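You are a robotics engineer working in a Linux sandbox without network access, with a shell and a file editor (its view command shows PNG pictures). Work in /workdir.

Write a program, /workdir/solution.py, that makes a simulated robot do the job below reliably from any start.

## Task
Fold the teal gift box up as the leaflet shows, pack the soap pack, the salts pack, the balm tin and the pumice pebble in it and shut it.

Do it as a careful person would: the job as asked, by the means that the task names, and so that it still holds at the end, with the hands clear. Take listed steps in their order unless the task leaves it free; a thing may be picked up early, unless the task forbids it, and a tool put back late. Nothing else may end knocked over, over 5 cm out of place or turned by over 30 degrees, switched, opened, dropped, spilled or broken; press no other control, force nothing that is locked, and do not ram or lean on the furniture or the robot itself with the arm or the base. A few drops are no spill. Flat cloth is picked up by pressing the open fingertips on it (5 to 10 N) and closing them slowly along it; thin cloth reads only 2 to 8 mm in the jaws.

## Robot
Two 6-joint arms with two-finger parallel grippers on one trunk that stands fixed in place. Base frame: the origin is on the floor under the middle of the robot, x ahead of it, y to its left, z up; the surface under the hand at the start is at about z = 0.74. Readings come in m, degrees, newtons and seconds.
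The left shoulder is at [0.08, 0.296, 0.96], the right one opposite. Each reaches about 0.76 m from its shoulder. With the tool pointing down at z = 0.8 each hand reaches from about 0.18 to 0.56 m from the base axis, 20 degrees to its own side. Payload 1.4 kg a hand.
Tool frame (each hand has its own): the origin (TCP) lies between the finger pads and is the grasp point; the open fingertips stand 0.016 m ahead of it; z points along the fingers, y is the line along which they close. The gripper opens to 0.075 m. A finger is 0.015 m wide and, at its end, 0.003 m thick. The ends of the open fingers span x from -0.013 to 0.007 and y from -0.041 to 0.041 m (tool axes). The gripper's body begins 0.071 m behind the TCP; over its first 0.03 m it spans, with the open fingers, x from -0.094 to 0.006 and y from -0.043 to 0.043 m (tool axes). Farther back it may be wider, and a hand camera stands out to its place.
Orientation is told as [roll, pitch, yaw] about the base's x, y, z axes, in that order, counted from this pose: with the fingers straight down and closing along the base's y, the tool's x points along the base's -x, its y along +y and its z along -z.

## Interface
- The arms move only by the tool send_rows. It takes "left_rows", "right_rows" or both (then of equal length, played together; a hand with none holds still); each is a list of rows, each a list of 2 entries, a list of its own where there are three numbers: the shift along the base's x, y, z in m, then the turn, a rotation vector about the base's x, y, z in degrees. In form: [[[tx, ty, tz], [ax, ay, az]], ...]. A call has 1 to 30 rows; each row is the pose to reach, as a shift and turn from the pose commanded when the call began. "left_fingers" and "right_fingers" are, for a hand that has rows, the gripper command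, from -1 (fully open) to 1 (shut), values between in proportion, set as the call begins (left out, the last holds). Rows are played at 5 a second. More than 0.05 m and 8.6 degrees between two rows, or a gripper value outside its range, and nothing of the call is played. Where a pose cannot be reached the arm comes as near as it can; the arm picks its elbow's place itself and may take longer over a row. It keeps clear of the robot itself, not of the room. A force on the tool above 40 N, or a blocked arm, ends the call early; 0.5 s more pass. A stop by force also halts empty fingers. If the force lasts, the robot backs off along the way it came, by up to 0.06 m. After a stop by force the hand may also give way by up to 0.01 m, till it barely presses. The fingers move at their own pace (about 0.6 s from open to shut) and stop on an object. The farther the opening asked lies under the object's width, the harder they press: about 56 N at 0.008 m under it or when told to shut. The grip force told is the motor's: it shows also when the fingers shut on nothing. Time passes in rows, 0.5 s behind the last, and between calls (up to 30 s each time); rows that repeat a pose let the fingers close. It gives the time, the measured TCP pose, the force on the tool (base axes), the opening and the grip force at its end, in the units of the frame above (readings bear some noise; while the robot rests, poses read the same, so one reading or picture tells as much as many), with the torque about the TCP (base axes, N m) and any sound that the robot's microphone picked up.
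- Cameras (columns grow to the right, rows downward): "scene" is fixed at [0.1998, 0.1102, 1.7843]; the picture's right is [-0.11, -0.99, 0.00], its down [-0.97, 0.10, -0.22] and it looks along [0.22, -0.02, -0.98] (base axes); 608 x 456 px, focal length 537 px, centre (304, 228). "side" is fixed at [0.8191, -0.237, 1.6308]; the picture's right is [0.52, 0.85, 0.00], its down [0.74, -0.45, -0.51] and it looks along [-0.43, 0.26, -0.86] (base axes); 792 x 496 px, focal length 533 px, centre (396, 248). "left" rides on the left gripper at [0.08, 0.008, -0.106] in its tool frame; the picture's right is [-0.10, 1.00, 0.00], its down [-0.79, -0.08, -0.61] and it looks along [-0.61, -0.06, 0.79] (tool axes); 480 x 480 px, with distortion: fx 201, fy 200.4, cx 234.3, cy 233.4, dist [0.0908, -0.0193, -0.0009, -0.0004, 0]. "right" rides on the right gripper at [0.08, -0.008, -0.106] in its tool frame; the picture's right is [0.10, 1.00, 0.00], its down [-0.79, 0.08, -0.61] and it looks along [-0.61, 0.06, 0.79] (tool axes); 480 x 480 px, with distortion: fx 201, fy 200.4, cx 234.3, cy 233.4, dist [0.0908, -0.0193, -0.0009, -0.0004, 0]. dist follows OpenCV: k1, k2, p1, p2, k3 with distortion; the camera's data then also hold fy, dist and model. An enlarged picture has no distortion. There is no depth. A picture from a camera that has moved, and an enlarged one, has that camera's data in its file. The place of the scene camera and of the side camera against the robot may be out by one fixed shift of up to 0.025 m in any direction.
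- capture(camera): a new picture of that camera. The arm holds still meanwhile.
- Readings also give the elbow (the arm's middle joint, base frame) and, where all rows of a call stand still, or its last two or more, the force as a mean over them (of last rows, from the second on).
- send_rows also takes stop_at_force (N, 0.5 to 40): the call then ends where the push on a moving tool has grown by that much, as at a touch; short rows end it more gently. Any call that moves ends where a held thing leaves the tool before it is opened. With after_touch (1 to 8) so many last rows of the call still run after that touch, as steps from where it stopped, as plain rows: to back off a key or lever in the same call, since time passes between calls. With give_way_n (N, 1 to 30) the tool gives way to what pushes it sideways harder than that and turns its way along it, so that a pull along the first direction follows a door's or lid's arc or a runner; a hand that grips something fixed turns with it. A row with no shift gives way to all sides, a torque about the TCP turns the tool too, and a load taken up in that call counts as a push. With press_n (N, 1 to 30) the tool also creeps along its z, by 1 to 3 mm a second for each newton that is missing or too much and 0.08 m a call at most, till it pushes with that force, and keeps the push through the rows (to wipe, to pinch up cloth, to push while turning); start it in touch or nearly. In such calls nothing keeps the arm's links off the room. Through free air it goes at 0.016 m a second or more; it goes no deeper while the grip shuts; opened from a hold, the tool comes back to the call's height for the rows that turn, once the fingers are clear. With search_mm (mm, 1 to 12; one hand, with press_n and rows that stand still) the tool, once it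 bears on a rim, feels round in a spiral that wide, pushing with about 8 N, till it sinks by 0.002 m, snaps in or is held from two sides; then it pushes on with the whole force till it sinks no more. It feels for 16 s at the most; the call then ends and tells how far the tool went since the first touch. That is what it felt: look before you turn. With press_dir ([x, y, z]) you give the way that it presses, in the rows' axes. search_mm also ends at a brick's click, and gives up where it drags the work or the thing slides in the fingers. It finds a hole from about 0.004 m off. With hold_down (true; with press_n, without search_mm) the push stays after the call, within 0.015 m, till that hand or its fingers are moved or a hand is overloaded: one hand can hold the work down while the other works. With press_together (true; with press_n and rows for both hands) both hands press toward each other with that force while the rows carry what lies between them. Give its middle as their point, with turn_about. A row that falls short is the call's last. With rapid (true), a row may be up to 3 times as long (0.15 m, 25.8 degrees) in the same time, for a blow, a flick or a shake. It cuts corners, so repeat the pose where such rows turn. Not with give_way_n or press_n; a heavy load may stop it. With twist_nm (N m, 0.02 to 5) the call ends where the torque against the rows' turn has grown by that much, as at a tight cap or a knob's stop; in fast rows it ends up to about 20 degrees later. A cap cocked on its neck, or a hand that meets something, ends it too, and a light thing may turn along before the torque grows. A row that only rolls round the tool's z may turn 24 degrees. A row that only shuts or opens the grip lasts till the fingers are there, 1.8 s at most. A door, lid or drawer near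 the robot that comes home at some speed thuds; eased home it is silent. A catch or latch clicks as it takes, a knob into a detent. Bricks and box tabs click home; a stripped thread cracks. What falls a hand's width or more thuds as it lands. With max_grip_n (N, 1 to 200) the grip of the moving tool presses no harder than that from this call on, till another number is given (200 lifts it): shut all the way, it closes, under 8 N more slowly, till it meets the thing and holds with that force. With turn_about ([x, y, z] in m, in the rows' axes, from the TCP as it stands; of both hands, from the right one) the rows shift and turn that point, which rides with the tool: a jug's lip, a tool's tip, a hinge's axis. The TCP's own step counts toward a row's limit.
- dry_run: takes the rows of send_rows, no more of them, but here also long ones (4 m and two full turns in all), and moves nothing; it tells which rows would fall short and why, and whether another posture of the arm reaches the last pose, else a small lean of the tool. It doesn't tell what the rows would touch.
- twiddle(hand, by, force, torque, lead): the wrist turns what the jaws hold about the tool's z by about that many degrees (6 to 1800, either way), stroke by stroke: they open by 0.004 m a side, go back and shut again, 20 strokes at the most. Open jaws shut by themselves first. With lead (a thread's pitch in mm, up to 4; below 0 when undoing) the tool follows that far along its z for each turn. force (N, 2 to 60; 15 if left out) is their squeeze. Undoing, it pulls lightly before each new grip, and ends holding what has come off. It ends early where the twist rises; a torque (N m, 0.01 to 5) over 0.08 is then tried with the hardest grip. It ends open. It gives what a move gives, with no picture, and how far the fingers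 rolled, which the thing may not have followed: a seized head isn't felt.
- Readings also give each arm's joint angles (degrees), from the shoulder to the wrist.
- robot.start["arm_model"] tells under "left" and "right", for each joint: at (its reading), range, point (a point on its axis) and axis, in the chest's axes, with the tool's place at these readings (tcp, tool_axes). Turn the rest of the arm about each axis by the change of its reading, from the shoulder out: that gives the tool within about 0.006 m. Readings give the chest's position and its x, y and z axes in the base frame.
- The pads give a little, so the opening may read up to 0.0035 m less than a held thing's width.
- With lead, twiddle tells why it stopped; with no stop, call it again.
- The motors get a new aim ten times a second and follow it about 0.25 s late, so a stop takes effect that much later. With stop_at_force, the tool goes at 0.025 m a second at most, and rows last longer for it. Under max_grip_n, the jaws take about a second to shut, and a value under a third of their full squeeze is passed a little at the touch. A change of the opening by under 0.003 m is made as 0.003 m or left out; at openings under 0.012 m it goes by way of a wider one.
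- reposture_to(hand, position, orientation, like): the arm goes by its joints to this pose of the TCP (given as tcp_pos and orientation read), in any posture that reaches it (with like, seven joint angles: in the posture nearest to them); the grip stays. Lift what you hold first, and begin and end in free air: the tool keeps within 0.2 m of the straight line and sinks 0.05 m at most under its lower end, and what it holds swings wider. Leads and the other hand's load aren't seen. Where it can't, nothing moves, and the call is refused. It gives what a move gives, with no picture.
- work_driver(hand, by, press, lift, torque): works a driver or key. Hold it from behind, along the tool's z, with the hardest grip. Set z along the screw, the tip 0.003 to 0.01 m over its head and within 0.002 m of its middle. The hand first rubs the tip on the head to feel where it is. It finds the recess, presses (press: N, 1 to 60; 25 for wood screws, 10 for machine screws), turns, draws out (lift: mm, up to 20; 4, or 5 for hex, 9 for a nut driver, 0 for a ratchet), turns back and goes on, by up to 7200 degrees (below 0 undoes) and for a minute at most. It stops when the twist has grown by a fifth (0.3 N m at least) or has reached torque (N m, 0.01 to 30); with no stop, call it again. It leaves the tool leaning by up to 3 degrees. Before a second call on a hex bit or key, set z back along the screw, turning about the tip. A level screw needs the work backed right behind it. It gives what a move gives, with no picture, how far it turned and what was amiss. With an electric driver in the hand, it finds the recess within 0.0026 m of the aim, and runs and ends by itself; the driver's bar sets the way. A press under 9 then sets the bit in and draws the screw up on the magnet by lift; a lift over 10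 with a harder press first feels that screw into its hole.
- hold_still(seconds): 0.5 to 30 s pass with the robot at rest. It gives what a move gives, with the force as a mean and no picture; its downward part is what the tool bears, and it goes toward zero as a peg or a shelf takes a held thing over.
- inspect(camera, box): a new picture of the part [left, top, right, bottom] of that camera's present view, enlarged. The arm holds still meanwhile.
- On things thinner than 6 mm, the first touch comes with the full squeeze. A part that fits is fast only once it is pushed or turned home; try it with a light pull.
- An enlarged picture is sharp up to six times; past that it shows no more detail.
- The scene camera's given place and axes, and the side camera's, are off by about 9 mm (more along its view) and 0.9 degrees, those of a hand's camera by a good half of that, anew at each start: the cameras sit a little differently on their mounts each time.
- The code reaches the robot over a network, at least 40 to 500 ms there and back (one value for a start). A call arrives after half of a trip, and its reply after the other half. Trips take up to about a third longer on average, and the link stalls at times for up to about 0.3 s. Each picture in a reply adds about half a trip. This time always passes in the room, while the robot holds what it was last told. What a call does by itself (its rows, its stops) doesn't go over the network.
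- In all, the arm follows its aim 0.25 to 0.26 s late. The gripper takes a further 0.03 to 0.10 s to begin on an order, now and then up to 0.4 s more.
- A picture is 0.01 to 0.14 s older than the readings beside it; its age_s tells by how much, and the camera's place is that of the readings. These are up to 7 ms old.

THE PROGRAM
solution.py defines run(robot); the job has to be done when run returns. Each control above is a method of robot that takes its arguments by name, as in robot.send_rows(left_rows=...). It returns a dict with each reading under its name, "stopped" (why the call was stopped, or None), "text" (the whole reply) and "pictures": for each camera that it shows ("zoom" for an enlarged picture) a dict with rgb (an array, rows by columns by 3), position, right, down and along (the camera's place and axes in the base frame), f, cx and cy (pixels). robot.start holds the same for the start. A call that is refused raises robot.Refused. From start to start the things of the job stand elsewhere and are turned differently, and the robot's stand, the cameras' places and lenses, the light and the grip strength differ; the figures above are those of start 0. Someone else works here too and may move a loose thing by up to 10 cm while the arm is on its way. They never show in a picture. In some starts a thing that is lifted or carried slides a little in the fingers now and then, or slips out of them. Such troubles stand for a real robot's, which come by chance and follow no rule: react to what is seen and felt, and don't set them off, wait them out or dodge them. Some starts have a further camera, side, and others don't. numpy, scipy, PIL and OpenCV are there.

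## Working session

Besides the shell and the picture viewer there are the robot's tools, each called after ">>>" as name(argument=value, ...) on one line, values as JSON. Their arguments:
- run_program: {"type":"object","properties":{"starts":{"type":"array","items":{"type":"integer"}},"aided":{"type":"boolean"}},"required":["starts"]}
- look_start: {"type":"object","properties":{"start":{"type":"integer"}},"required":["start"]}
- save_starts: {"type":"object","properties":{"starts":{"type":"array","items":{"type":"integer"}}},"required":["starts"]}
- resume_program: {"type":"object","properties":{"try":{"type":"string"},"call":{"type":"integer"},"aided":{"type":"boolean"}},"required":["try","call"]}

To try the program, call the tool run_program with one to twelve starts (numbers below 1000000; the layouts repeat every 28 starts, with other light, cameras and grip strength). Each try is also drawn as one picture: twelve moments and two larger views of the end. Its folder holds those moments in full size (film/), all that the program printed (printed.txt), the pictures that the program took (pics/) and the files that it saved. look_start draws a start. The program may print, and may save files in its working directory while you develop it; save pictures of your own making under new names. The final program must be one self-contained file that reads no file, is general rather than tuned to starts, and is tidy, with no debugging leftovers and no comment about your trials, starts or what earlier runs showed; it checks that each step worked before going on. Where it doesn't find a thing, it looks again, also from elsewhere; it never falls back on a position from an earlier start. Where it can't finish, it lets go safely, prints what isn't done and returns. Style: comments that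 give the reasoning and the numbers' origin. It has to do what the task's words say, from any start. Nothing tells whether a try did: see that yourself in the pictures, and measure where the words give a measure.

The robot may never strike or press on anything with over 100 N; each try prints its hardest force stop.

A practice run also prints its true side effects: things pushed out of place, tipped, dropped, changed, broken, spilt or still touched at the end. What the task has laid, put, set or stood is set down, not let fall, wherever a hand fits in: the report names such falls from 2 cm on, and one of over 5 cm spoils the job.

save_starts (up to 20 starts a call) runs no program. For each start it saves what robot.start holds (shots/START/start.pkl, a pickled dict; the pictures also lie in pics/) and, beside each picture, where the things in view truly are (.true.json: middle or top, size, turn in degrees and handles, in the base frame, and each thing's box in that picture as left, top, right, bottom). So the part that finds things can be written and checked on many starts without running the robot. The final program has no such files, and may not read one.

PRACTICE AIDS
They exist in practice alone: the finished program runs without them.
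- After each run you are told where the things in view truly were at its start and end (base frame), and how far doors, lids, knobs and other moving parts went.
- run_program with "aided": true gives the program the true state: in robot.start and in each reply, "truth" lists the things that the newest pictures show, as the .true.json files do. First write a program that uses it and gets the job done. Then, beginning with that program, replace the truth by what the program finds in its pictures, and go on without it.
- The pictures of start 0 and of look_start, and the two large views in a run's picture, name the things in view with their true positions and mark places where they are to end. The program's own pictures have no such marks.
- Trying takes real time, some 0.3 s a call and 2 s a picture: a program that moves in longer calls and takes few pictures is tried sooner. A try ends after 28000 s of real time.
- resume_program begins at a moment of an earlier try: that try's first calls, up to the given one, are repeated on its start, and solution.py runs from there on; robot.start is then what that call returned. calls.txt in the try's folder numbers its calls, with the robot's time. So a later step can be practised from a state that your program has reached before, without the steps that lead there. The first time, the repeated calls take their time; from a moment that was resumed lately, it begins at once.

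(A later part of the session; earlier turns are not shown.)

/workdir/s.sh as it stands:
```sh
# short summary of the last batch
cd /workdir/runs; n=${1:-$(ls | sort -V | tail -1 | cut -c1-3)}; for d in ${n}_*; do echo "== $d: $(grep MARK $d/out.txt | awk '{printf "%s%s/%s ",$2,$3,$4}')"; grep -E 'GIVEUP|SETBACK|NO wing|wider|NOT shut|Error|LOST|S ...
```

>>> run_program(starts=[39,43,47,48,49,53,35,37,41,42,44,50], aided=true)

```text
start 39: the program ran to its end; ended at 1413 s after 593 calls; force stops 1, the hardest at 45 N; side effects: none; picture: runs/095_start39/film.png
truly, at the start (base frame, m): teal gift box middle [0.484, 0.141, 0.741], turned 170.0 degrees; soap pack middle [0.491, 0.407, 0.751], turned 176.0 degrees; teal gift box inside top [0.484, 0.139, 0.743], turned 170.0 degrees; salts pack middle [0.587, -0.366, 0.751], turned -161.0 degrees; balm tin middle [0.463, -0.362, 0.75], turned 175.0 degrees; pumice pebble middle [0.625, 0.394, 0.751], turned -135.0 degrees; teal gift box right front ear middle [0.382, 0.279, 0.741], turned to -0.0 degrees (shut 90.0, open 0.0); teal gift box lid flap middle [0.425, -0.186, 0.741], turned to 0.0 degrees (shut 90.0, open 0.0); teal gift box inner wall middle [0.515, 0.308, 0.741], turned to 0.0 degrees (shut 90.0, open 0.0); teal gift box wall top middle [0.51, 0.282, 0.741], turned to -0.0 degrees (shut 90.0, open 0.0); teal gift box right lid wing middle [0.33, -0.064, 0.741], turned to 0.0 degrees (shut 90.0, open 0.0); teal gift box right side middle [0.361, 0.163, 0.741], turned to 0.0 degrees (shut 90.0, open 0.0); teal gift box front wall middle [0.505, 0.255, 0.741], turned to -0.0 degrees (shut 90.0, open 0.0); teal gift box lid middle [0.444, -0.082, 0.741], turned to 0.0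 degrees (shut 90.0, open 0.0)
truly, at the end (base frame, m): teal gift box middle [0.418, 0.071, 0.741], turned -170.0 degrees; soap pack middle [0.456, 0.114, 0.754], turned -170.0 degrees; teal gift box inside top [0.418, 0.069, 0.743], turned -170.0 degrees; salts pack middle [0.468, 0.04, 0.754], turned -169.0 degrees; balm tin middle [0.384, 0.025, 0.753], turned 94.0 degrees; pumice pebble middle [0.37, 0.096, 0.754], turned -170.0 degrees; teal gift box wall top middle [0.403, 0.158, 0.79], turned to 86.4 degrees (shut 90.0, open 0.0); teal gift box right front ear middle [0.331, 0.145, 0.766], turned to 89.6 degrees (shut 90.0, open 0.0); teal gift box front wall middle [0.402, 0.161, 0.766], turned to 89.4 degrees (shut 90.0, open 0.0); teal gift box inner wall middle [0.403, 0.154, 0.766], turned to 92.8 degrees (shut 90.0, open 0.0); teal gift box lid flap middle [0.404, 0.15, 0.764], turned to 85.8 degrees (shut 90.0, open 0.0); teal gift box left front ear middle [0.474, 0.17, 0.766], turned to 89.6 degrees (shut 90.0, open 0.0)
truly, parts that move: teal gift box right front ear turns from 90 (shut) to 0 (open) degrees: -0 at the start, -23.4 to 133.1 on the way, 89.6 at the end; teal gift box lid flap turns from 90 (shut) to 0 (open) degrees: 0 at the start, 0 to 118.6 on the way, 85.8 at the end; teal gift box inner wall turns from 90 (shut) to 0 (open) degrees: 0 at the start, 0 to 123.7 on the way, 92.8 at the end; teal gift box wall top turns from 90 (shut) to 0 (open) degrees: -0 at the start, -0 to 90.3 on the way, 86.4 at the end; teal gift box right lid wing turns from 90 (shut) to 0 (open) degrees: 0 at the start, 0 to 156.1 on the way, 92.7 at the end; teal gift box right side turns from 90 (shut) to 0 (open) degrees: 0 at the start, 0 to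 146 on the way, 89.5 at the end; teal gift box front wall turns from 90 (shut) to 0 (open) degrees: -0 at the start, -0.8 to 90.7 on the way, 89.4 at the end; teal gift box lid turns from 90 (shut) to 0 (open) degrees: 0 at the start, -2.5 to 94.4 on the way, 94 at the end

start 43: the program ran to its end; ended at 1262 s after 562 calls; force stops 0; side effects: none; picture: runs/095_start43/film.png
truly, at the start (base frame, m): teal gift box middle [0.51, 0.094, 0.741], turned -163.0 degrees; soap pack middle [0.426, 0.345, 0.751], turned 59.0 degrees; teal gift box inside top [0.511, 0.092, 0.743], turned -163.0 degrees; salts pack middle [0.568, -0.415, 0.751], turned 105.0 degrees; balm tin middle [0.445, -0.423, 0.75], turned -173.0 degrees; pumice pebble middle [0.581, 0.342, 0.751], turned -160.0 degrees; teal gift box inner wall middle [0.46, 0.256, 0.741], turned to 0.0 degrees (shut 90.0, open 0.0); teal gift box right front ear middle [0.356, 0.169, 0.741], turned to -0.0 degrees (shut 90.0, open 0.0); teal gift box wall top middle [0.468, 0.23, 0.741], turned to -0.0 degrees (shut 90.0, open 0.0); teal gift box front wall middle [0.476, 0.204, 0.741], turned to -0.0 degrees (shut 90.0, open 0.0); teal gift box right lid wing middle [0.468, -0.16, 0.741], turned to 0.0 degrees (shut 90.0, open 0.0)
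truly, at the end (base frame, m): teal gift box middle [0.399, 0.05, 0.741], turned 176.0 degrees; soap pack middle [0.442, 0.085, 0.754], turned -5.0 degrees; teal gift box inside top [0.398, 0.049, 0.743], turned 176.0 degrees; salts pack middle [0.439, 0.004, 0.754], turned 176.0 degrees; balm tin middle [0.355, 0.013, 0.753], turned 93.0 degrees; pumice pebble middle [0.358, 0.085, 0.754], turned 176.0 degrees; teal gift box right front ear middle [0.333, 0.144, 0.766], turned to 89.6 degrees (shut 90.0, open 0.0); teal gift box wall top middle [0.405, 0.139, 0.79], turned to 84.6 degrees (shut 90.0, open 0.0); teal gift box front wall middle [0.405, 0.142, 0.766], turned to 89.4 degrees (shut 90.0, open 0.0); teal gift box inner wall middle [0.405, 0.135, 0.767], turned to 94.5 degrees (shut 90.0, open 0.0); teal gift box lid flap middle [0.404, 0.131, 0.763], turned to 86.2 degrees (shut 90.0, open 0.0)
truly, parts that move: teal gift box inner wall turns from 90 (shut) to 0 (open) degrees: 0 at the start, -0.1 to 138.3 on the way, 94.5 at the end; teal gift box right front ear turns from 90 (shut) to 0 (open) degrees: -0 at the start, -20.8 to 141.4 on the way, 89.6 at the end; teal gift box wall top turns from 90 (shut) to 0 (open) degrees: -0 at the start, -0.2 to 88.3 on the way, 84.6 at the end; teal gift box front wall turns from 90 (shut) to 0 (open) degrees: -0 at the start, -1 to 90.6 on the way, 89.4 at the end; teal gift box right lid wing turns from 90 (shut) to 0 (open) degrees: 0 at the start, 0 to 153.4 on the way, 89.6 at the end; teal gift box right side turns from 90 (shut) to 0 (open) degrees: 0 at the start, 0 to 145 on the way, 89.6 at the end; teal gift box right back ear turns from 90 (shut) to 0 (open) degrees: 0 at the start, -21.2 to 156.7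 on the way, 91.1 at the end; teal gift box left front ear turns from 90 (shut) to 0 (open) degrees: -0 at the start, -27.8 to 146.3 on the way, 89.6 at the end

start 47: the program ran to its end; ended at 1416 s after 564 calls; force stops 1, the hardest at 40 N; side effects: none; picture: runs/095_start47/film.png
truly, at the start (base frame, m): teal gift box middle [0.47, 0.028, 0.741], turned -168.0 degrees; soap pack middle [0.441, 0.291, 0.751], turned -100.0 degrees; teal gift box inside top [0.47, 0.027, 0.743], turned -168.0 degrees; salts pack middle [0.594, -0.403, 0.751], turned 73.0 degrees; balm tin middle [0.452, -0.427, 0.75], turned 142.0 degrees; pumice pebble middle [0.564, 0.356, 0.751], turned -144.0 degrees; teal gift box right front ear middle [0.324, 0.118, 0.741], turned to -0.0 degrees (shut 90.0, open 0.0); teal gift box wall top middle [0.441, 0.169, 0.741], turned to -0.0 degrees (shut 90.0, open 0.0); teal gift box inner wall middle [0.436, 0.195, 0.741], turned to 0.0 degrees (shut 90.0, open 0.0); teal gift box front wall middle [0.447, 0.142, 0.741], turned to -0.0 degrees (shut 90.0, open 0.0); teal gift box right side middle [0.347, 0.003, 0.741], turned to 0.0 degrees (shut 90.0, open 0.0); teal gift box right back ear middle [0.37, -0.11, 0.741], turned to 0.0 degrees (shut 90.0, open 0.0); teal gift box left front ear middle [0.57, 0.168, 0.741], turned to -0.0 degrees (shut 90.0, open 0.0); teal gift box lid flap middle [0.536, -0.297, 0.741], turned to 0.0 degrees (shut 90.0, open 0.0); teal gift box right lid wing middle [0.402, -0.22, 0.741], turned to 0.0 degrees (shut 90.0, open 0.0); teal gift box back wall middle [0.493, -0.085, 0.741], turned to -0.0 degrees (shut 90.0, open 0.0)
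truly, at the end (base frame, m): teal gift box middle [0.41, 0.054, 0.741], turned 174.0 degrees; soap pack middle [0.459, 0.082, 0.754], turned 174.0 degrees; teal gift box inside top [0.41, 0.052, 0.743], turned 174.0 degrees; salts pack middle [0.449, 0.007, 0.754], turned -7.0 degrees; balm tin middle [0.369, 0.017, 0.753], turned 47.0 degrees; pumice pebble middle [0.376, 0.09, 0.754], turned 173.0 degrees; teal gift box right front ear middle [0.348, 0.15, 0.766], turned to 89.6 degrees (shut 90.0, open 0.0); teal gift box wall top middle [0.42, 0.142, 0.79], turned to 79.0 degrees (shut 90.0, open 0.0); teal gift box front wall middle [0.42, 0.145, 0.766], turned to 89.5 degrees (shut 90.0, open 0.0); teal gift box inner wall middle [0.419, 0.138, 0.767], turned to 100.0 degrees (shut 90.0, open 0.0); teal gift box lid flap middle [0.419, 0.134, 0.763], turned to 86.4 degrees (shut 90.0, open 0.0)
truly, parts that move: teal gift box right front ear turns from 90 (shut) to 0 (open) degrees: -0 at the start, -8.8 to 139.1 on the way, 89.6 at the end; teal gift box wall top turns from 90 (shut) to 0 (open) degrees: -0 at the start, -0 to 83.2 on the way, 79 at the end; teal gift box inner wall turns from 90 (shut) to 0 (open) degrees: 0 at the start, 0 to 134.2 on the way, 100 at the end; teal gift box front wall turns from 90 (shut) to 0 (open) degrees: -0 at the start, -2.1 to 90.6 on the way, 89.5 at the end; teal gift box right side turns from 90 (shut) to 0 (open) degrees: 0 at the start, 0 to 140.2 on the way, 89.6 at the end; teal gift box right back ear turns from 90 (shut) to 0 (open) degrees: 0 at the start, -9.1 to 156.3 on the way, 92.7 at the end; teal gift box left front ear turns from 90 (shut) to 0 (open) degrees: -0 at the start, -23.4 to 143.6 on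 the way, 89.6 at the end; teal gift box lid flap turns from 90 (shut) to 0 (open) degrees: 0 at the start, 0 to 118.5 on the way, 86.4 at the end

start 48: the program ran to its end; ended at 1272 s after 604 calls; force stops 0; side effects: none; picture: runs/095_start48/film.png
truly, at the start (base frame, m): teal gift box middle [0.484, -0.009, 0.741], turned 153.0 degrees; soap pack middle [0.439, 0.29, 0.751], turned -97.0 degrees; teal gift box inside top [0.483, -0.011, 0.743], turned 153.0 degrees; salts pack middle [0.609, -0.41, 0.751], turned -79.0 degrees; balm tin middle [0.477, -0.455, 0.75], turned 1.0 degrees; pumice pebble middle [0.569, 0.244, 0.751], turned 152.0 degrees; teal gift box right side middle [0.372, 0.048, 0.741], turned to 0.0 degrees (shut 90.0, open 0.0); teal gift box right back ear middle [0.32, -0.055, 0.741], turned to 0.0 degrees (shut 90.0, open 0.0); teal gift box right front ear middle [0.426, 0.152, 0.741], turned to -0.0 degrees (shut 90.0, open 0.0); teal gift box front wall middle [0.537, 0.094, 0.741], turned to -0.0 degrees (shut 90.0, open 0.0); teal gift box back wall middle [0.431, -0.112, 0.741], turned to -0.0 degrees (shut 90.0, open 0.0); teal gift box wall top middle [0.549, 0.118, 0.741], turned to -0.0 degrees (shut 90.0, open 0.0); teal gift box lid flap middle [0.333, -0.305, 0.741], turned to 0.0 degrees (shut 90.0, open 0.0); teal gift box right lid wing middle [0.276, -0.161, 0.741], turned to 0.0 degrees (shut 90.0, open 0.0); teal gift box inner wall middle [0.561, 0.142, 0.741], turned to 0.0 degrees (shut 90.0, open 0.0); teal gift box lid middle [0.381, -0.211, 0.741], turned to -0.0 degrees (shut 90.0, open 0.0)
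truly, at the end (base frame, m): teal gift box middle [0.395, 0.053, 0.741], turned 175.0 degrees; soap pack middle [0.443, 0.083, 0.754], turned 174.0 degrees; teal gift box inside top [0.395, 0.051, 0.743], turned 175.0 degrees; salts pack middle [0.439, 0.005, 0.754], turned -5.0 degrees; balm tin middle [0.353, 0.016, 0.753], turned -91.0 degrees; pumice pebble middle [0.363, 0.088, 0.754], turned 174.0 degrees; teal gift box right front ear middle [0.331, 0.148, 0.766], turned to 89.6 degrees (shut 90.0, open 0.0); teal gift box wall top middle [0.403, 0.141, 0.79], turned to 85.7 degrees (shut 90.0, open 0.0); teal gift box front wall middle [0.404, 0.144, 0.766], turned to 89.4 degrees (shut 90.0, open 0.0); teal gift box inner wall middle [0.403, 0.137, 0.766], turned to 93.4 degrees (shut 90.0, open 0.0); teal gift box lid flap middle [0.403, 0.133, 0.763], turned to 86.0 degrees (shut 90.0, open 0.0)
truly, parts that move: teal gift box right side turns from 90 (shut) to 0 (open) degrees: 0 at the start, 0 to 144.5 on the way, 89.6 at the end; teal gift box right back ear turns from 90 (shut) to 0 (open) degrees: 0 at the start, -19.9 to 154.5 on the way, 91.3 at the end; teal gift box right front ear turns from 90 (shut) to 0 (open) degrees: -0 at the start, -19.5 to 142.1 on the way, 89.6 at the end; teal gift box front wall turns from 90 (shut) to 0 (open) degrees: -0 at the start, -1.5 to 90.6 on the way, 89.4 at the end; teal gift box back wall turns from 90 (shut) to 0 (open) degrees: -0 at the start, -1.9 to 90.6 on the way, 88.3 at the end; teal gift box wall top turns from 90 (shut) to 0 (open) degrees: -0 at the start, -0 to 89.5 on the way, 85.7 at the end; teal gift box lid flap turns from 90 (shut) to 0 (open) degrees: 0 at the start, 0 to 118.2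 on the way, 86 at the end; teal gift box right lid wing turns from 90 (shut) to 0 (open) degrees: 0 at the start, 0 to 160.1 on the way, 90.9 at the end

start 49: the program ran to its end; ended at 1327 s after 584 calls; force stops 5, the hardest at 54 N; side effects: none; picture: runs/095_start49/film.png
truly, at the start (base frame, m): teal gift box middle [0.487, 0.108, 0.741], turned 163.0 degrees; soap pack middle [0.424, 0.346, 0.751], turned -93.0 degrees; teal gift box inside top [0.487, 0.106, 0.743], turned 163.0 degrees; salts pack middle [0.583, -0.395, 0.751], turned 135.0 degrees; balm tin middle [0.487, -0.38, 0.75], turned 177.0 degrees; pumice pebble middle [0.624, 0.339, 0.751], turned 159.0 degrees; teal gift box lid flap middle [0.39, -0.21, 0.741], turned to 0.0 degrees (shut 90.0, open 0.0); teal gift box right front ear middle [0.402, 0.257, 0.741], turned to -0.0 degrees (shut 90.0, open 0.0); teal gift box right side middle [0.367, 0.144, 0.741], turned to 0.0 degrees (shut 90.0, open 0.0); teal gift box inner wall middle [0.537, 0.27, 0.741], turned to 0.0 degrees (shut 90.0, open 0.0); teal gift box wall top middle [0.529, 0.244, 0.741], turned to -0.0 degrees (shut 90.0, open 0.0); teal gift box lid middle [0.421, -0.109, 0.741], turned to 0.0 degrees (shut 90.0, open 0.0)
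truly, at the end (base frame, m): teal gift box middle [0.422, 0.069, 0.741], turned -172.0 degrees; soap pack middle [0.463, 0.11, 0.754], turned -172.0 degrees; teal gift box inside top [0.422, 0.067, 0.743], turned -172.0 degrees; salts pack middle [0.468, 0.036, 0.754], turned -172.0 degrees; balm tin middle [0.388, 0.026, 0.753], turned 98.0 degrees; pumice pebble middle [0.384, 0.098, 0.754], turned -172.0 degrees; teal gift box wall top middle [0.41, 0.157, 0.79], turned to 85.3 degrees (shut 90.0, open 0.0); teal gift box right front ear middle [0.338, 0.146, 0.766], turned to 89.6 degrees (shut 90.0, open 0.0); teal gift box front wall middle [0.409, 0.16, 0.766], turned to 89.4 degrees (shut 90.0, open 0.0); teal gift box inner wall middle [0.41, 0.153, 0.766], turned to 93.8 degrees (shut 90.0, open 0.0); teal gift box lid flap middle [0.411, 0.149, 0.763], turned to 86.4 degrees (shut 90.0, open 0.0); teal gift box left front ear middle [0.482, 0.166, 0.766], turned to 89.6 degrees (shut 90.0, open 0.0)
truly, parts that move: teal gift box lid flap turns from 90 (shut) to 0 (open) degrees: 0 at the start, 0 to 119.2 on the way, 86.4 at the end; teal gift box right front ear turns from 90 (shut) to 0 (open) degrees: -0 at the start, -21.2 to 139.7 on the way, 89.6 at the end; teal gift box right side turns from 90 (shut) to 0 (open) degrees: 0 at the start, 0 to 145.2 on the way, 89.1 at the end; teal gift box inner wall turns from 90 (shut) to 0 (open) degrees: 0 at the start, 0 to 128.1 on the way, 93.8 at the end; teal gift box wall top turns from 90 (shut) to 0 (open) degrees: -0 at the start, -0 to 89.3 on the way, 85.3 at the end; teal gift box lid turns from 90 (shut) to 0 (open) degrees: 0 at the start, -2.7 to 93.6 on the way, 93.6 at the end; teal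 gift box front wall turns from 90 (shut) to 0 (open) degrees: -0 at the start, -2.9 to 90.6 on the way, 89.4 at the end; teal gift box right lid wing turns from 90 (shut) to 0 (open) degrees: 0 at the start, 0 to 166.9 on the way, 99.6 at the end

start 53: the program ran to its end; ended at 1575 s after 672 calls; force stops 2, the hardest at 40 N; side effects: none; picture: runs/095_start53/film.png
truly, at the start (base frame, m): teal gift box middle [0.489, 0.01, 0.741], turned 149.0 degrees; soap pack middle [0.427, 0.257, 0.751], turned -25.0 degrees; teal gift box inside top [0.488, 0.008, 0.743], turned 149.0 degrees; salts pack middle [0.594, -0.414, 0.751], turned -87.0 degrees; balm tin middle [0.393, -0.455, 0.75], turned 139.0 degrees; pumice pebble middle [0.55, 0.279, 0.751], turned -170.0 degrees; teal gift box right lid wing middle [0.272, -0.128, 0.741], turned to 0.0 degrees (shut 90.0, open 0.0); teal gift box lid middle [0.373, -0.185, 0.741], turned to -0.0 degrees (shut 90.0, open 0.0); teal gift box right back ear middle [0.322, -0.025, 0.741], turned to 0.0 degrees (shut 90.0, open 0.0); teal gift box back wall middle [0.429, -0.09, 0.741], turned to -0.0 degrees (shut 90.0, open 0.0); teal gift box lid flap middle [0.319, -0.276, 0.741], turned to 0.0 degrees (shut 90.0, open 0.0); teal gift box right side middle [0.381, 0.074, 0.741], turned to 0.0 degrees (shut 90.0, open 0.0); teal gift box left lid wing middle [0.471, -0.246, 0.741], turned to 0.0 degrees (shut 90.0, open 0.0); teal gift box left back ear middle [0.537, -0.153, 0.741], turned to 0.0 degrees (shut 90.0, open 0.0); teal gift box right front ear middle [0.441, 0.175, 0.741], turned to -0.0 degrees (shut 90.0, open 0.0); teal gift box left side middle [0.597, -0.054,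 0.741], turned to 0.0 degrees (shut 90.0, open 0.0)
truly, at the end (base frame, m): teal gift box middle [0.406, 0.058, 0.741], turned 174.0 degrees; soap pack middle [0.451, 0.088, 0.754], turned -5.0 degrees; teal gift box inside top [0.406, 0.056, 0.743], turned 174.0 degrees; salts pack middle [0.452, 0.006, 0.754], turned -6.0 degrees; balm tin middle [0.362, 0.022, 0.753], turned 73.0 degrees; pumice pebble middle [0.372, 0.095, 0.754], turned 174.0 degrees; teal gift box right front ear middle [0.344, 0.153, 0.766], turned to 89.6 degrees (shut 90.0, open 0.0); teal gift box wall top middle [0.416, 0.146, 0.79], turned to 85.1 degrees (shut 90.0, open 0.0); teal gift box front wall middle [0.416, 0.149, 0.766], turned to 89.4 degrees (shut 90.0, open 0.0); teal gift box inner wall middle [0.415, 0.142, 0.767], turned to 94.0 degrees (shut 90.0, open 0.0); teal gift box lid flap middle [0.415, 0.138, 0.763], turned to 86.1 degrees (shut 90.0, open 0.0)
truly, parts that move: teal gift box right lid wing turns from 90 (shut) to 0 (open) degrees: 0 at the start, 0 to 155.7 on the way, 92.9 at the end; teal gift box lid turns from 90 (shut) to 0 (open) degrees: -0 at the start, -2.3 to 93.8 on the way, 93.8 at the end; teal gift box right back ear turns from 90 (shut) to 0 (open) degrees: 0 at the start, -22.1 to 158.3 on the way, 90.9 at the end; teal gift box back wall turns from 90 (shut) to 0 (open) degrees: -0 at the start, -1.9 to 90.6 on the way, 88.4 at the end; teal gift box lid flap turns from 90 (shut) to 0 (open) degrees: 0 at the start, 0 to 119.5 on the way, 86.1 at the end; teal gift box right side turns from 90 (shut) to 0 (open) degrees: 0 at the start, 0 to 145.4 on the way, 89.6 at the end; teal gift box left lid wing turns from 90 (shut) to 0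 (open) degrees: 0 at the start, -0.1 to 156.2 on the way, 93.1 at the end; teal gift box left back ear turns from 90 (shut) to 0 (open) degrees: 0 at the start, -29.5 to 150.5 on the way, 91.7 at the end

start 35: the program ran to its end; ended at 1294 s after 608 calls; force stops 0; side effects: none; picture: runs/095_start35/film.png
truly, at the start (base frame, m): teal gift box middle [0.422, -0.029, 0.741], turned 151.0 degrees; soap pack middle [0.407, 0.344, 0.751], turned 148.0 degrees; teal gift box inside top [0.421, -0.03, 0.743], turned 151.0 degrees; salts pack middle [0.516, -0.404, 0.751], turned -99.0 degrees; balm tin middle [0.42, -0.394, 0.75], turned 71.0 degrees; pumice pebble middle [0.562, 0.364, 0.751], turned 113.0 degrees; teal gift box right side middle [0.312, 0.031, 0.741], turned to 0.0 degrees (shut 90.0, open 0.0); teal gift box right front ear middle [0.368, 0.135, 0.741], turned to -0.0 degrees (shut 90.0, open 0.0); teal gift box front wall middle [0.477, 0.073, 0.741], turned to -0.0 degrees (shut 90.0, open 0.0); teal gift box back wall middle [0.367, -0.13, 0.741], turned to -0.0 degrees (shut 90.0, open 0.0); teal gift box right back ear middle [0.257, -0.07, 0.741], turned to 0.0 degrees (shut 90.0, open 0.0); teal gift box wall top middle [0.49, 0.097, 0.741], turned to -0.0 degrees (shut 90.0, open 0.0); teal gift box lid middle [0.314, -0.227, 0.741], turned to -0.0 degrees (shut 90.0, open 0.0); teal gift box right lid wing middle [0.211, -0.175, 0.741], turned to 0.0 degrees (shut 90.0, open 0.0); teal gift box inner wall middle [0.503, 0.121, 0.741], turned to -0.0 degrees (shut 90.0, open 0.0); teal gift box left back ear middle [0.477, -0.19, 0.741], turned to 0.0 degrees (shut 90.0, open 0.0)
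truly, at the end (base frame, m): teal gift box middle [0.407, 0.06, 0.741], turned 174.0 degrees; soap pack middle [0.451, 0.087, 0.754], turned 174.0 degrees; teal gift box inside top [0.407, 0.058, 0.743], turned 174.0 degrees; salts pack middle [0.444, 0.011, 0.754], turned 176.0 degrees; balm tin middle [0.365, 0.017, 0.753], turned -23.0 degrees; pumice pebble middle [0.371, 0.1, 0.754], turned 175.0 degrees; teal gift box right front ear middle [0.344, 0.155, 0.766], turned to 89.6 degrees (shut 90.0, open 0.0); teal gift box wall top middle [0.416, 0.148, 0.79], turned to 85.5 degrees (shut 90.0, open 0.0); teal gift box front wall middle [0.416, 0.151, 0.766], turned to 89.4 degrees (shut 90.0, open 0.0); teal gift box inner wall middle [0.415, 0.144, 0.766], turned to 93.7 degrees (shut 90.0, open 0.0); teal gift box lid flap middle [0.415, 0.139, 0.763], turned to 85.5 degrees (shut 90.0, open 0.0); teal gift box left front ear middle [0.488, 0.14, 0.766], turned to 89.6 degrees (shut 90.0, open 0.0)
truly, parts that move: teal gift box right side turns from 90 (shut) to 0 (open) degrees: 0 at the start, 0 to 146.6 on the way, 89.6 at the end; teal gift box right front ear turns from 90 (shut) to 0 (open) degrees: -0 at the start, -25.1 to 144.6 on the way, 89.6 at the end; teal gift box front wall turns from 90 (shut) to 0 (open) degrees: -0 at the start, -0.4 to 90.6 on the way, 89.4 at the end; teal gift box back wall turns from 90 (shut) to 0 (open) degrees: -0 at the start, -1 to 90.6 on the way, 87.9 at the end; teal gift box right back ear turns from 90 (shut) to 0 (open) degrees: 0 at the start, -25.5 to 156.8 on the way, 90.4 at the end; teal gift box wall top turns from 90 (shut) to 0 (open) degrees: -0 at the start, -0.1 to 89.5 on the way, 85.5 at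 the end; teal gift box lid turns from 90 (shut) to 0 (open) degrees: -0 at the start, -1.9 to 94.7 on the way, 94.3 at the end; teal gift box right lid wing turns from 90 (shut) to 0 (open) degrees: 0 at the start, 0 to 155.6 on the way, 90.6 at the end

start 37: the program ran to its end; ended at 1945 s after 774 calls; force stops 2, the hardest at 51 N; side effects: none; picture: runs/095_start37/film.png
truly, at the start (base frame, m): teal gift box middle [0.494, 0.104, 0.741], turned -171.0 degrees; soap pack middle [0.357, 0.398, 0.751], turned -63.0 degrees; teal gift box inside top [0.494, 0.103, 0.743], turned -171.0 degrees; salts pack middle [0.543, -0.38, 0.751], turned -123.0 degrees; balm tin middle [0.4, -0.339, 0.75], turned 57.0 degrees; pumice pebble middle [0.58, 0.391, 0.751], turned -110.0 degrees; teal gift box right front ear middle [0.351, 0.2, 0.741], turned to -0.0 degrees (shut 90.0, open 0.0); teal gift box right side middle [0.37, 0.084, 0.741], turned to 0.0 degrees (shut 90.0, open 0.0); teal gift box front wall middle [0.475, 0.219, 0.741], turned to -0.0 degrees (shut 90.0, open 0.0); teal gift box wall top middle [0.471, 0.246, 0.741], turned to -0.0 degrees (shut 90.0, open 0.0); teal gift box inner wall middle [0.466, 0.272, 0.741], turned to 0.0 degrees (shut 90.0, open 0.0); teal gift box right back ear middle [0.389, -0.03, 0.741], turned to 0.0 degrees (shut 90.0, open 0.0); teal gift box left front ear middle [0.599, 0.241, 0.741], turned to -0.0 degrees (shut 90.0, open 0.0); teal gift box back wall middle [0.513, -0.01, 0.741], turned to -0.0 degrees (shut 90.0, open 0.0); teal gift box left side middle [0.618, 0.125, 0.741], turned to 0.0 degrees (shut 90.0, open 0.0); teal gift box lid flap middle [0.548, -0.224, 0.741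], turned to 0.0 degrees (shut 90.0, open 0.0)
truly, at the end (base frame, m): teal gift box middle [0.427, 0.069, 0.741], turned 177.0 degrees; soap pack middle [0.469, 0.099, 0.754], turned -3.0 degrees; teal gift box inside top [0.427, 0.067, 0.743], turned 177.0 degrees; salts pack middle [0.465, 0.024, 0.754], turned 177.0 degrees; balm tin middle [0.379, 0.031, 0.753], turned 54.0 degrees; pumice pebble middle [0.389, 0.101, 0.754], turned 177.0 degrees; teal gift box right front ear middle [0.359, 0.161, 0.766], turned to 89.6 degrees (shut 90.0, open 0.0); teal gift box wall top middle [0.431, 0.157, 0.79], turned to 86.1 degrees (shut 90.0, open 0.0); teal gift box front wall middle [0.431, 0.16, 0.766], turned to 89.4 degrees (shut 90.0, open 0.0); teal gift box inner wall middle [0.431, 0.153, 0.766], turned to 93.0 degrees (shut 90.0, open 0.0); teal gift box lid flap middle [0.431, 0.149, 0.763], turned to 85.5 degrees (shut 90.0, open 0.0); teal gift box left front ear middle [0.504, 0.153, 0.766], turned to 89.6 degrees (shut 90.0, open 0.0)
truly, parts that move: teal gift box right front ear turns from 90 (shut) to 0 (open) degrees: -0 at the start, -21.4 to 135.3 on the way, 89.6 at the end; teal gift box right side turns from 90 (shut) to 0 (open) degrees: 0 at the start, 0 to 145.2 on the way, 89.6 at the end; teal gift box front wall turns from 90 (shut) to 0 (open) degrees: -0 at the start, -0.8 to 91.5 on the way, 89.4 at the end; teal gift box wall top turns from 90 (shut) to 0 (open) degrees: -0 at the start, -0.1 to 89.5 on the way, 86.1 at the end; teal gift box inner wall turns from 90 (shut) to 0 (open) degrees: 0 at the start, 0 to 123.2 on the way, 93 at the end; teal gift box right back ear turns from 90 (shut) to 0 (open) degrees: 0 at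 the start, -21.8 to 155.7 on the way, 90 at the end; teal gift box left front ear turns from 90 (shut) to 0 (open) degrees: -0 at the start, -2 to 146.3 on the way, 89.6 at the end; teal gift box back wall turns from 90 (shut) to 0 (open) degrees: -0 at the start, -1.5 to 90.6 on the way, 87.9 at the end

start 41: the program ran to its end; ended at 1465 s after 639 calls; force stops 1, the hardest at 43 N; side effects: none; picture: runs/095_start41/film.png
truly, at the start (base frame, m): teal gift box middle [0.383, 0.115, 0.741], turned -141.0 degrees; soap pack middle [0.318, 0.425, 0.751], turned 165.0 degrees; teal gift box inside top [0.384, 0.114, 0.743], turned -141.0 degrees; salts pack middle [0.454, -0.304, 0.751], turned 103.0 degrees; balm tin middle [0.312, -0.29, 0.75], turned -32.0 degrees; pumice pebble middle [0.473, 0.464, 0.751], turned -50.0 degrees; teal gift box left front ear middle [0.408, 0.285, 0.741], turned to -0.0 degrees (shut 90.0, open 0.0); teal gift box right side middle [0.285, 0.037, 0.741], turned to 0.0 degrees (shut 90.0, open 0.0); teal gift box wall top middle [0.294, 0.227, 0.741], turned to -0.0 degrees (shut 90.0, open 0.0); teal gift box front wall middle [0.311, 0.206, 0.741], turned to -0.0 degrees (shut 90.0, open 0.0); teal gift box inner wall middle [0.277, 0.248, 0.741], turned to 0.0 degrees (shut 90.0, open 0.0); teal gift box right back ear middle [0.357, -0.053, 0.741], turned to 0.0 degrees (shut 90.0, open 0.0); teal gift box left side middle [0.482, 0.194, 0.741], turned to 0.0 degrees (shut 90.0, open 0.0); teal gift box right front ear middle [0.212, 0.129, 0.741], turned to -0.0 degrees (shut 90.0, open 0.0); teal gift box right lid wing middle [0.436, -0.136, 0.741], turned to 0.0 degrees (shut 90.0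, open 0.0); teal gift box back wall middle [0.456, 0.025, 0.741], turned to -0.0 degrees (shut 90.0, open 0.0)
truly, at the end (base frame, m): teal gift box middle [0.455, 0.096, 0.741], turned 170.0 degrees; soap pack middle [0.499, 0.121, 0.754], turned 169.0 degrees; teal gift box inside top [0.455, 0.094, 0.743], turned 170.0 degrees; salts pack middle [0.486, 0.051, 0.754], turned 170.0 degrees; balm tin middle [0.404, 0.065, 0.753], turned -134.0 degrees; pumice pebble middle [0.421, 0.143, 0.754], turned -11.0 degrees; teal gift box right front ear middle [0.399, 0.196, 0.766], turned to 89.6 degrees (shut 90.0, open 0.0); teal gift box wall top middle [0.47, 0.183, 0.79], turned to 85.6 degrees (shut 90.0, open 0.0); teal gift box front wall middle [0.471, 0.186, 0.766], turned to 89.4 degrees (shut 90.0, open 0.0); teal gift box inner wall middle [0.47, 0.179, 0.766], turned to 93.6 degrees (shut 90.0, open 0.0); teal gift box lid flap middle [0.469, 0.175, 0.763], turned to 85.6 degrees (shut 90.0, open 0.0); teal gift box right side middle [0.355, 0.114, 0.766], turned to 89.6 degrees (shut 90.0, open 0.0); teal gift box right lid wing middle [0.36, 0.109, 0.767], turned to 94.5 degrees (shut 90.0, open 0.0)
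truly, parts that move: teal gift box left front ear turns from 90 (shut) to 0 (open) degrees: -0 at the start, -27.8 to 146.3 on the way, 89.6 at the end; teal gift box right side turns from 90 (shut) to 0 (open) degrees: 0 at the start, 0 to 142.9 on the way, 89.6 at the end; teal gift box wall top turns from 90 (shut) to 0 (open) degrees: -0 at the start, -0 to 89.4 on the way, 85.6 at the end; teal gift box front wall turns from 90 (shut) to 0 (open) degrees: -0 at the start, -2.4 to 90.6 on the way, 89.4 at the end; teal gift box inner wall turns from 90 (shut) to 0 (open) degrees: 0 at the start, 0 to 127 on the way, 93.6 at the end; teal gift box right back ear turns from 90 (shut) to 0 (open) degrees: 0 at the start, -14.7 to 156.4 on the way, 90.3 at the end; teal gift box left side turns from 90 (shut) to 0 (open) degrees: 0 at the start, 0 to 147.8 on the way, 89.6 at the end; teal gift box right front ear turns from 90 (shut) to 0 (open) degrees: -0 at the start, -14.4 to 145.7 on the way, 89.6 at the end

start 42: the program ran to its end; ended at 1486 s after 645 calls; force stops 0; side effects: none; picture: runs/095_start42/film.png
truly, at the start (base frame, m): teal gift box middle [0.498, -0.039, 0.741], turned 163.0 degrees; soap pack middle [0.417, 0.23, 0.751], turned -42.0 degrees; teal gift box inside top [0.498, -0.041, 0.743], turned 163.0 degrees; salts pack middle [0.542, -0.505, 0.751], turned 173.0 degrees; balm tin middle [0.343, -0.514, 0.75], turned 69.0 degrees; pumice pebble middle [0.573, 0.248, 0.751], turned 131.0 degrees; teal gift box right lid wing middle [0.321, -0.226, 0.741], turned to 0.0 degrees (shut 90.0, open 0.0); teal gift box lid middle [0.433, -0.256, 0.741], turned to 0.0 degrees (shut 90.0, open 0.0); teal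 gift box right back ear middle [0.345, -0.113, 0.741], turned to 0.0 degrees (shut 90.0, open 0.0); teal gift box lid flap middle [0.402, -0.357, 0.741], turned to 0.0 degrees (shut 90.0, open 0.0); teal gift box right side middle [0.378, -0.003, 0.741], turned to 0.0 degrees (shut 90.0, open 0.0); teal gift box right front ear middle [0.412, 0.11, 0.741], turned to -0.0 degrees (shut 90.0, open 0.0); teal gift box back wall middle [0.465, -0.15, 0.741], turned to -0.0 degrees (shut 90.0, open 0.0); teal gift box left lid wing middle [0.543, -0.292, 0.741], turned to 0.0 degrees (shut 90.0, open 0.0); teal gift box left back ear middle [0.585, -0.186, 0.741], turned to 0.0 degrees (shut 90.0, open 0.0); teal gift box front wall middle [0.531, 0.072, 0.741], turned to -0.0 degrees (shut 90.0, open 0.0)
truly, at the end (base frame, m): teal gift box middle [0.402, 0.056, 0.741], turned 175.0 degrees; soap pack middle [0.443, 0.087, 0.754], turned -5.0 degrees; teal gift box inside top [0.402, 0.054, 0.743], turned 175.0 degrees; salts pack middle [0.438, 0.013, 0.754], turned 175.0 degrees; balm tin middle [0.359, 0.02, 0.753], turned 5.0 degrees; pumice pebble middle [0.366, 0.093, 0.754], turned 176.0 degrees; teal gift box right front ear middle [0.337, 0.15, 0.766], turned to 89.6 degrees (shut 90.0, open 0.0); teal gift box wall top middle [0.409, 0.144, 0.79], turned to 85.4 degrees (shut 90.0, open 0.0); teal gift box front wall middle [0.41, 0.147, 0.766], turned to 89.4 degrees (shut 90.0, open 0.0); teal gift box inner wall middle [0.409, 0.14, 0.766], turned to 93.7 degrees (shut 90.0, open 0.0); teal gift box lid flap middle [0.409, 0.136, 0.763], turned to 85.6 degrees (shut 90.0, open 0.0); teal gift box left front ear middle [0.481, 0.138, 0.766], turned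 to 89.6 degrees (shut 90.0, open 0.0)
truly, parts that move: teal gift box right lid wing turns from 90 (shut) to 0 (open) degrees: 0 at the start, 0 to 158 on the way, 94.1 at the end; teal gift box lid turns from 90 (shut) to 0 (open) degrees: 0 at the start, -2.9 to 94.6 on the way, 94.2 at the end; teal gift box right back ear turns from 90 (shut) to 0 (open) degrees: 0 at the start, -22.2 to 155.1 on the way, 90.3 at the end; teal gift box lid flap turns from 90 (shut) to 0 (open) degrees: 0 at the start, 0 to 119.3 on the way, 85.6 at the end; teal gift box right side turns from 90 (shut) to 0 (open) degrees: 0 at the start, 0 to 145.4 on the way, 89.6 at the end; teal gift box right front ear turns from 90 (shut) to 0 (open) degrees: -0 at the start, -21.8 to 142.1 on the way, 89.6 at the end; teal gift box back wall turns from 90 (shut) to 0 (open) degrees: -0 at the start, -1.8 to 90.6 on the way, 87.9 at the end; teal gift box left lid wing turns from 90 (shut) to 0 (open) degrees: 0 at the start, 0 to 154.1 on the way, 91.7 at the end

start 44: the program ran to its end; ended at 1274 s after 588 calls; force stops 0; side effects: none; picture: runs/095_start44/film.png
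truly, at the start (base frame, m): teal gift box middle [0.427, 0.098, 0.741], turned 172.0 degrees; soap pack middle [0.433, 0.443, 0.751], turned -97.0 degrees; teal gift box inside top [0.427, 0.097, 0.743], turned 172.0 degrees; salts pack middle [0.536, -0.265, 0.751], turned 126.0 degrees; balm tin middle [0.386, -0.313, 0.75], turned -168.0 degrees; pumice pebble middle [0.523, 0.4, 0.751], turned -26.0 degrees; teal gift box right front ear middle [0.318, 0.231, 0.741], turned to -0.0 degrees (shut 90.0, open 0.0); teal gift box right side middle [0.303, 0.115, 0.741], turned to 0.0 degrees (shut 90.0, open 0.0); teal gift box front wall middle [0.442, 0.213, 0.741], turned to -0.0 degrees (shut 90.0, open 0.0); teal gift box wall top middle [0.446, 0.24, 0.741], turned to -0.0 degrees (shut 90.0, open 0.0); teal gift box right back ear middle [0.288, 0.0, 0.741], turned to 0.0 degrees (shut 90.0, open 0.0); teal gift box right lid wing middle [0.282, -0.114, 0.741], turned to 0.0 degrees (shut 90.0, open 0.0); teal gift box inner wall middle [0.449, 0.267, 0.741], turned to 0.0 degrees (shut 90.0, open 0.0); teal gift box back wall middle [0.412, -0.017, 0.741], turned to -0.0 degrees (shut 90.0, open 0.0); teal gift box lid middle [0.398, -0.126, 0.741], turned to 0.0 degrees (shut 90.0, open 0.0); teal gift box lid flap middle [0.384, -0.231, 0.741], turned to 0.0 degrees (shut 90.0, open 0.0)
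truly, at the end (base frame, m): teal gift box middle [0.413, 0.082, 0.741], turned 167.0 degrees; soap pack middle [0.464, 0.107, 0.754], turned 166.0 degrees; teal gift box inside top [0.412, 0.08, 0.743], turned 167.0 degrees; salts pack middle [0.446, 0.035, 0.754], turned 167.0 degrees; balm tin middle [0.359, 0.052, 0.753], turned -121.0 degrees; pumice pebble middle [0.382, 0.124, 0.754], turned -12.0 degrees; teal gift box right front ear middle [0.361, 0.184, 0.766], turned to 89.6 degrees (shut 90.0, open 0.0); teal gift box wall top middle [0.432, 0.168, 0.79], turned to 79.9 degrees (shut 90.0, open 0.0); teal gift box front wall middle [0.433, 0.171, 0.766], turned to 89.5 degrees (shut 90.0, open 0.0); teal gift box inner wall middle [0.431, 0.164, 0.767], turned to 99.1 degrees (shut 90.0, open 0.0); teal gift box lid flap middle [0.43, 0.16, 0.763], turned to 85.6 degrees (shut 90.0, open 0.0); teal gift box right side middle [0.313, 0.104, 0.766], turned to 89.6 degrees (shut 90.0, open 0.0); teal gift box right lid wing middle [0.318, 0.098, 0.767], turned to 94.1 degrees (shut 90.0, open 0.0); teal gift box left front ear middle [0.503, 0.152, 0.766], turned to 89.6 degrees (shut 90.0, open 0.0)
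truly, parts that move: teal gift box right front ear turns from 90 (shut) to 0 (open) degrees: -0 at the start, -18.7 to 145 on the way, 89.6 at the end; teal gift box right side turns from 90 (shut) to 0 (open) degrees: 0 at the start, 0 to 144.2 on the way, 89.6 at the end; teal gift box front wall turns from 90 (shut) to 0 (open) degrees: -0 at the start, -0.3 to 90.6 on the way, 89.5 at the end; teal gift box wall top turns from 90 (shut) to 0 (open) degrees: -0 at the start, -0 to 83.8 on the way, 79.9 at the end; teal gift box right back ear turns from 90 (shut) to 0 (open) degrees: 0 at the start, -19 to 153.2 on the way, 90.5 at the end; teal gift box right lid wing turns from 90 (shut) to 0 (open) degrees: 0 at the start, 0 to 158.2 on the way, 94.1 at the end; teal gift box inner wall turns from 90 (shut) to 0 (open) degrees: 0 at the start, 0 to 137.5 on the way, 99.1 at the end; teal gift box back wall turns from 90 (shut) to 0 (open) degrees: -0 at the start, -1.9 to 90.6 on the way, 87.9 at the end

start 50: the program ran to its end; ended at 1284 s after 581 calls; force stops 0; side effects: none; picture: runs/095_start50/film.png
truly, at the start (base frame, m): teal gift box middle [0.43, 0.069, 0.741], turned -173.0 degrees; soap pack middle [0.377, 0.339, 0.751], turned -71.0 degrees; teal gift box inside top [0.43, 0.068, 0.743], turned -173.0 degrees; salts pack middle [0.491, -0.369, 0.751], turned -45.0 degrees; balm tin middle [0.377, -0.358, 0.75], turned -64.0 degrees; pumice pebble middle [0.473, 0.397, 0.751], turned 129.0 degrees; teal gift box right front ear middle [0.29, 0.17, 0.741], turned to -0.0 degrees (shut 90.0, open 0.0); teal gift box right side middle [0.305, 0.053, 0.741], turned to 0.0 degrees (shut 90.0, open 0.0);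 teal gift box front wall middle [0.415, 0.184, 0.741], turned to -0.0 degrees (shut 90.0, open 0.0); teal gift box wall top middle [0.411, 0.211, 0.741], turned to -0.0 degrees (shut 90.0, open 0.0); teal gift box inner wall middle [0.408, 0.238, 0.741], turned to 0.0 degrees (shut 90.0, open 0.0); teal gift box right back ear middle [0.32, -0.061, 0.741], turned to 0.0 degrees (shut 90.0, open 0.0); teal gift box right lid wing middle [0.345, -0.173, 0.741], turned to 0.0 degrees (shut 90.0, open 0.0); teal gift box back wall middle [0.445, -0.046, 0.741], turned to -0.0 degrees (shut 90.0, open 0.0); teal gift box left front ear middle [0.539, 0.202, 0.741], turned to -0.0 degrees (shut 90.0, open 0.0); teal gift box left side middle [0.554, 0.085, 0.741], turned to 0.0 degrees (shut 90.0, open 0.0)
truly, at the end (base frame, m): teal gift box middle [0.426, 0.053, 0.741], turned 174.0 degrees; soap pack middle [0.472, 0.081, 0.754], turned -6.0 degrees; teal gift box inside top [0.426, 0.051, 0.743], turned 174.0 degrees; salts pack middle [0.462, 0.008, 0.754], turned -6.0 degrees; balm tin middle [0.378, 0.016, 0.753], turned -68.0 degrees; pumice pebble middle [0.386, 0.094, 0.754], turned 173.0 degrees; teal gift box right front ear middle [0.364, 0.148, 0.766], turned to 89.6 degrees (shut 90.0, open 0.0); teal gift box wall top middle [0.436, 0.141, 0.79], turned to 84.5 degrees (shut 90.0, open 0.0); teal gift box front wall middle [0.436, 0.144, 0.766], turned to 89.4 degrees (shut 90.0, open 0.0); teal gift box inner wall middle [0.435, 0.137, 0.767], turned to 94.6 degrees (shut 90.0, open 0.0); teal gift box lid flap middle [0.435, 0.133, 0.763], turned to 86.4 degrees (shut 90.0, open 0.0)
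truly, parts that move: teal gift box right front ear turns from 90 (shut) to 0 (open) degrees: -0 at the start, -7.3 to 145.6 on the way, 89.6 at the end; teal gift box right side turns from 90 (shut) to 0 (open) degrees: 0 at the start, 0 to 139.5 on the way, 89.5 at the end; teal gift box front wall turns from 90 (shut) to 0 (open) degrees: -0 at the start, -2.6 to 90.6 on the way, 89.4 at the end; teal gift box wall top turns from 90 (shut) to 0 (open) degrees: -0 at the start, -0.6 to 88.1 on the way, 84.5 at the end; teal gift box inner wall turns from 90 (shut) to 0 (open) degrees: 0 at the start, -0.4 to 127.9 on the way, 94.6 at the end; teal gift box right back ear turns from 90 (shut) to 0 (open) degrees: 0 at the start, -7.6 to 156.8 on the way, 91.9 at the end; teal gift box right lid wing turns from 90 (shut) to 0 (open) degrees: 0 at the start, 0 to 160.6 on the way, 95.6 at the end; teal gift box back wall turns from 90 (shut) to 0 (open) degrees: -0 at the start, -1.4 to 90.6 on the way, 88.7 at the end
```

```bash
cd /workdir; ./s.sh 095 8 | grep -v 'heard: click, click' | cut -c1-150 | sed -E 's/ (fs|ns|lf|[fn][fb]e)[-0-9]+\/[-0-9]+//g'; grep -h 'shut [01]' runs/095_*/out.txt | cut -c1-16 | tr '\n' ' '
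```

```text
== 095_start35: a18/T30 b53/T110 c86/T184 d160/T357 e199/T470 f234/T548 g286/T647 h303/T678 i349/T773 j459/T980 k472/T1002 l574/T1189 m608/T1275 
286 rolled B[1 0 0] fw89/91 wt88/92 iw91/93
== 095_start37: a18/T29 b76/T147 c143/T291 d183/T414 e221/T528 f497/T1367 g548/T1467 h565/T1500 i609/T1594 j647/T1669 k660/T1691 l740/T1839 m774/T1926
 >> 124 row 16 (left): 42 N 
 >> 137 row 17 (left): 51 N 
SETBACK 291 crease the inner wall no arm can work at the inner wall
SETBACK 369 crease the inner wall no arm can work at the inner wall
SETBACK 447 crease the inner wall no arm can work at the inner wall
548 rolled B[2 2 0] fw89/89 wt88/89 iw91/89
== 095_start39: a18/T31 b74/T158 c124/T274 d164/T403 e202/T524 f237/T611 g308/T745 h325/T781 i371/T886 j458/T1090 k473/T1118 l558/T1296 m593/T1393 
 >> 104 row 16 (left): 45 N 
295 wider r p[25 68 10] e[-1 -2 -2] w29.1 g0 F[-3 -5 10] B[1 1 1] wt68/0 iw112/68
308 rolled B[6 4 1] fw89/88 wt89/90 iw90/89
 >> 410 row 13 (right): blocked
 >> 424 row 13 (right): blocked
== 095_start41: a18/T32 b64/T134 c97/T215 d149/T366 e289/T674 f330/T771 g382/T879 h422/T959 i468/T1061 j495/T1122 k510/T1149 l605/T1353 m639/T1446 
44 NO grasp w4 g52 t-1 I(-4 33)
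 >> 58 row 21 (left): blocked
382 rolled B[ 5 -3 0] fw89/87 wt88/92 iw91/92 nW48/48
 >> 417 row 15 (right): 43 N 
== 095_start42: a18/T33 b74/T157 c116/T262 d156/T394 e211/T539 f277/T687 g347/T821 h364/T856 i408/T956 j493/T1135 k506/T1159 l611/T1374 m645/T1466 
347 rolled B[-4 2 0] fw89/88 wt88/90 iw91/89
525 looked around 
== 095_start43: a17/T25 b87/T184 c130/T286 d170/T410 e225/T553 f258/T630 g311/T735 h328/T768 i372/T866 j427/T970 k440/T994 l528/T1155 m562/T1243 
311 rolled B[-8 0 0] fw89/87 wt87/88 iw92/88
== 095_start44: a18/T30 b60/T128 c133/T285 d173/T409 e211/T521 f244/T599 g311/T714 h328/T746 i392/T878 j453/T992 k466/T1014 l554/T1168 m588/T1255 
311 rolled B[6 0 0] fw90/89 wt82/90 iw97/90
== 095_start47: a18/T34 b81/T192 c138/T333 d178/T468 e216/T593 f249/T681 g315/T817 h332/T854 i376/T962 j427/T1080 k440/T1106 l530/T1297 m564/T1395 
 >> 54 row 15 (left): 40 N 
315 rolled B[ 2 -2 -1] fw90/87 wt82/91 iw97/91
== 095_start48: a17/T25 b50/T102 c141/T286 d181/T407 e220/T519 f278/T636 g345/T750 h362/T782 i406/T874 j457/T970 k470/T991 l570/T1168 m604/T1253 
345 rolled B[-6 3 0] fw89/88 wt88/89 iw91/90
== 095_start49: a18/T28 b76/T153 c125/T259 d165/T383 e203/T498 f236/T575 g302/T690 h319/T723 i363/T818 j468/T1065 k481/T1086 l550/T1219 m584/T1308 
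302 rolled B[7 1 0] fw89/87 wt88/88 iw91/89
 >> 427 row 4 (right): 54 N 
 >> 428 row 4 (right): 50 N 
 >> 429 row 4 (right): 49 N 
434 LOST 0.15 bw9/8 l-3/0 nW70/64
 >> 462 row 3 (right): 40 N 
 >> 474 row 3 (right): 40 N 
== 095_start50: a18/T31 b53/T114 c130/T284 d181/T424 e259/T604 f292/T681 g343/T779 h360/T812 i406/T910 j465/T1025 k478/T1046 l547/T1177 m581/T1264 
343 rolled B[ 1 -9 -1] fw89/89 wt87/92 iw92/92
== 095_start53: a18/T34 b53/T124 c130/T302 d210/T527 e277/T703 f353/T872 g420/T1005 h437/T1040 i483/T1146 j536/T1258 k549/T1284 l639/T1464 m672/T1556 
 >> 111 row 16 (left): 40 N 
163 LOST 0.05
420 rolled B[-3 -2 0] fw89/88 wt88/89 iw91/89
 >> 515 row 2 (right): 40 N 
608 shut 1.00  774 shut 0.96  593 shut 0.99  639 shut 0.98  645 shut 0.99  562 shut 0.98  588 shut 1.00  564 shut 0.98  604 shut 0.99  584 shut 0.99  581 shut 1.00  672 shut 0.98  
```

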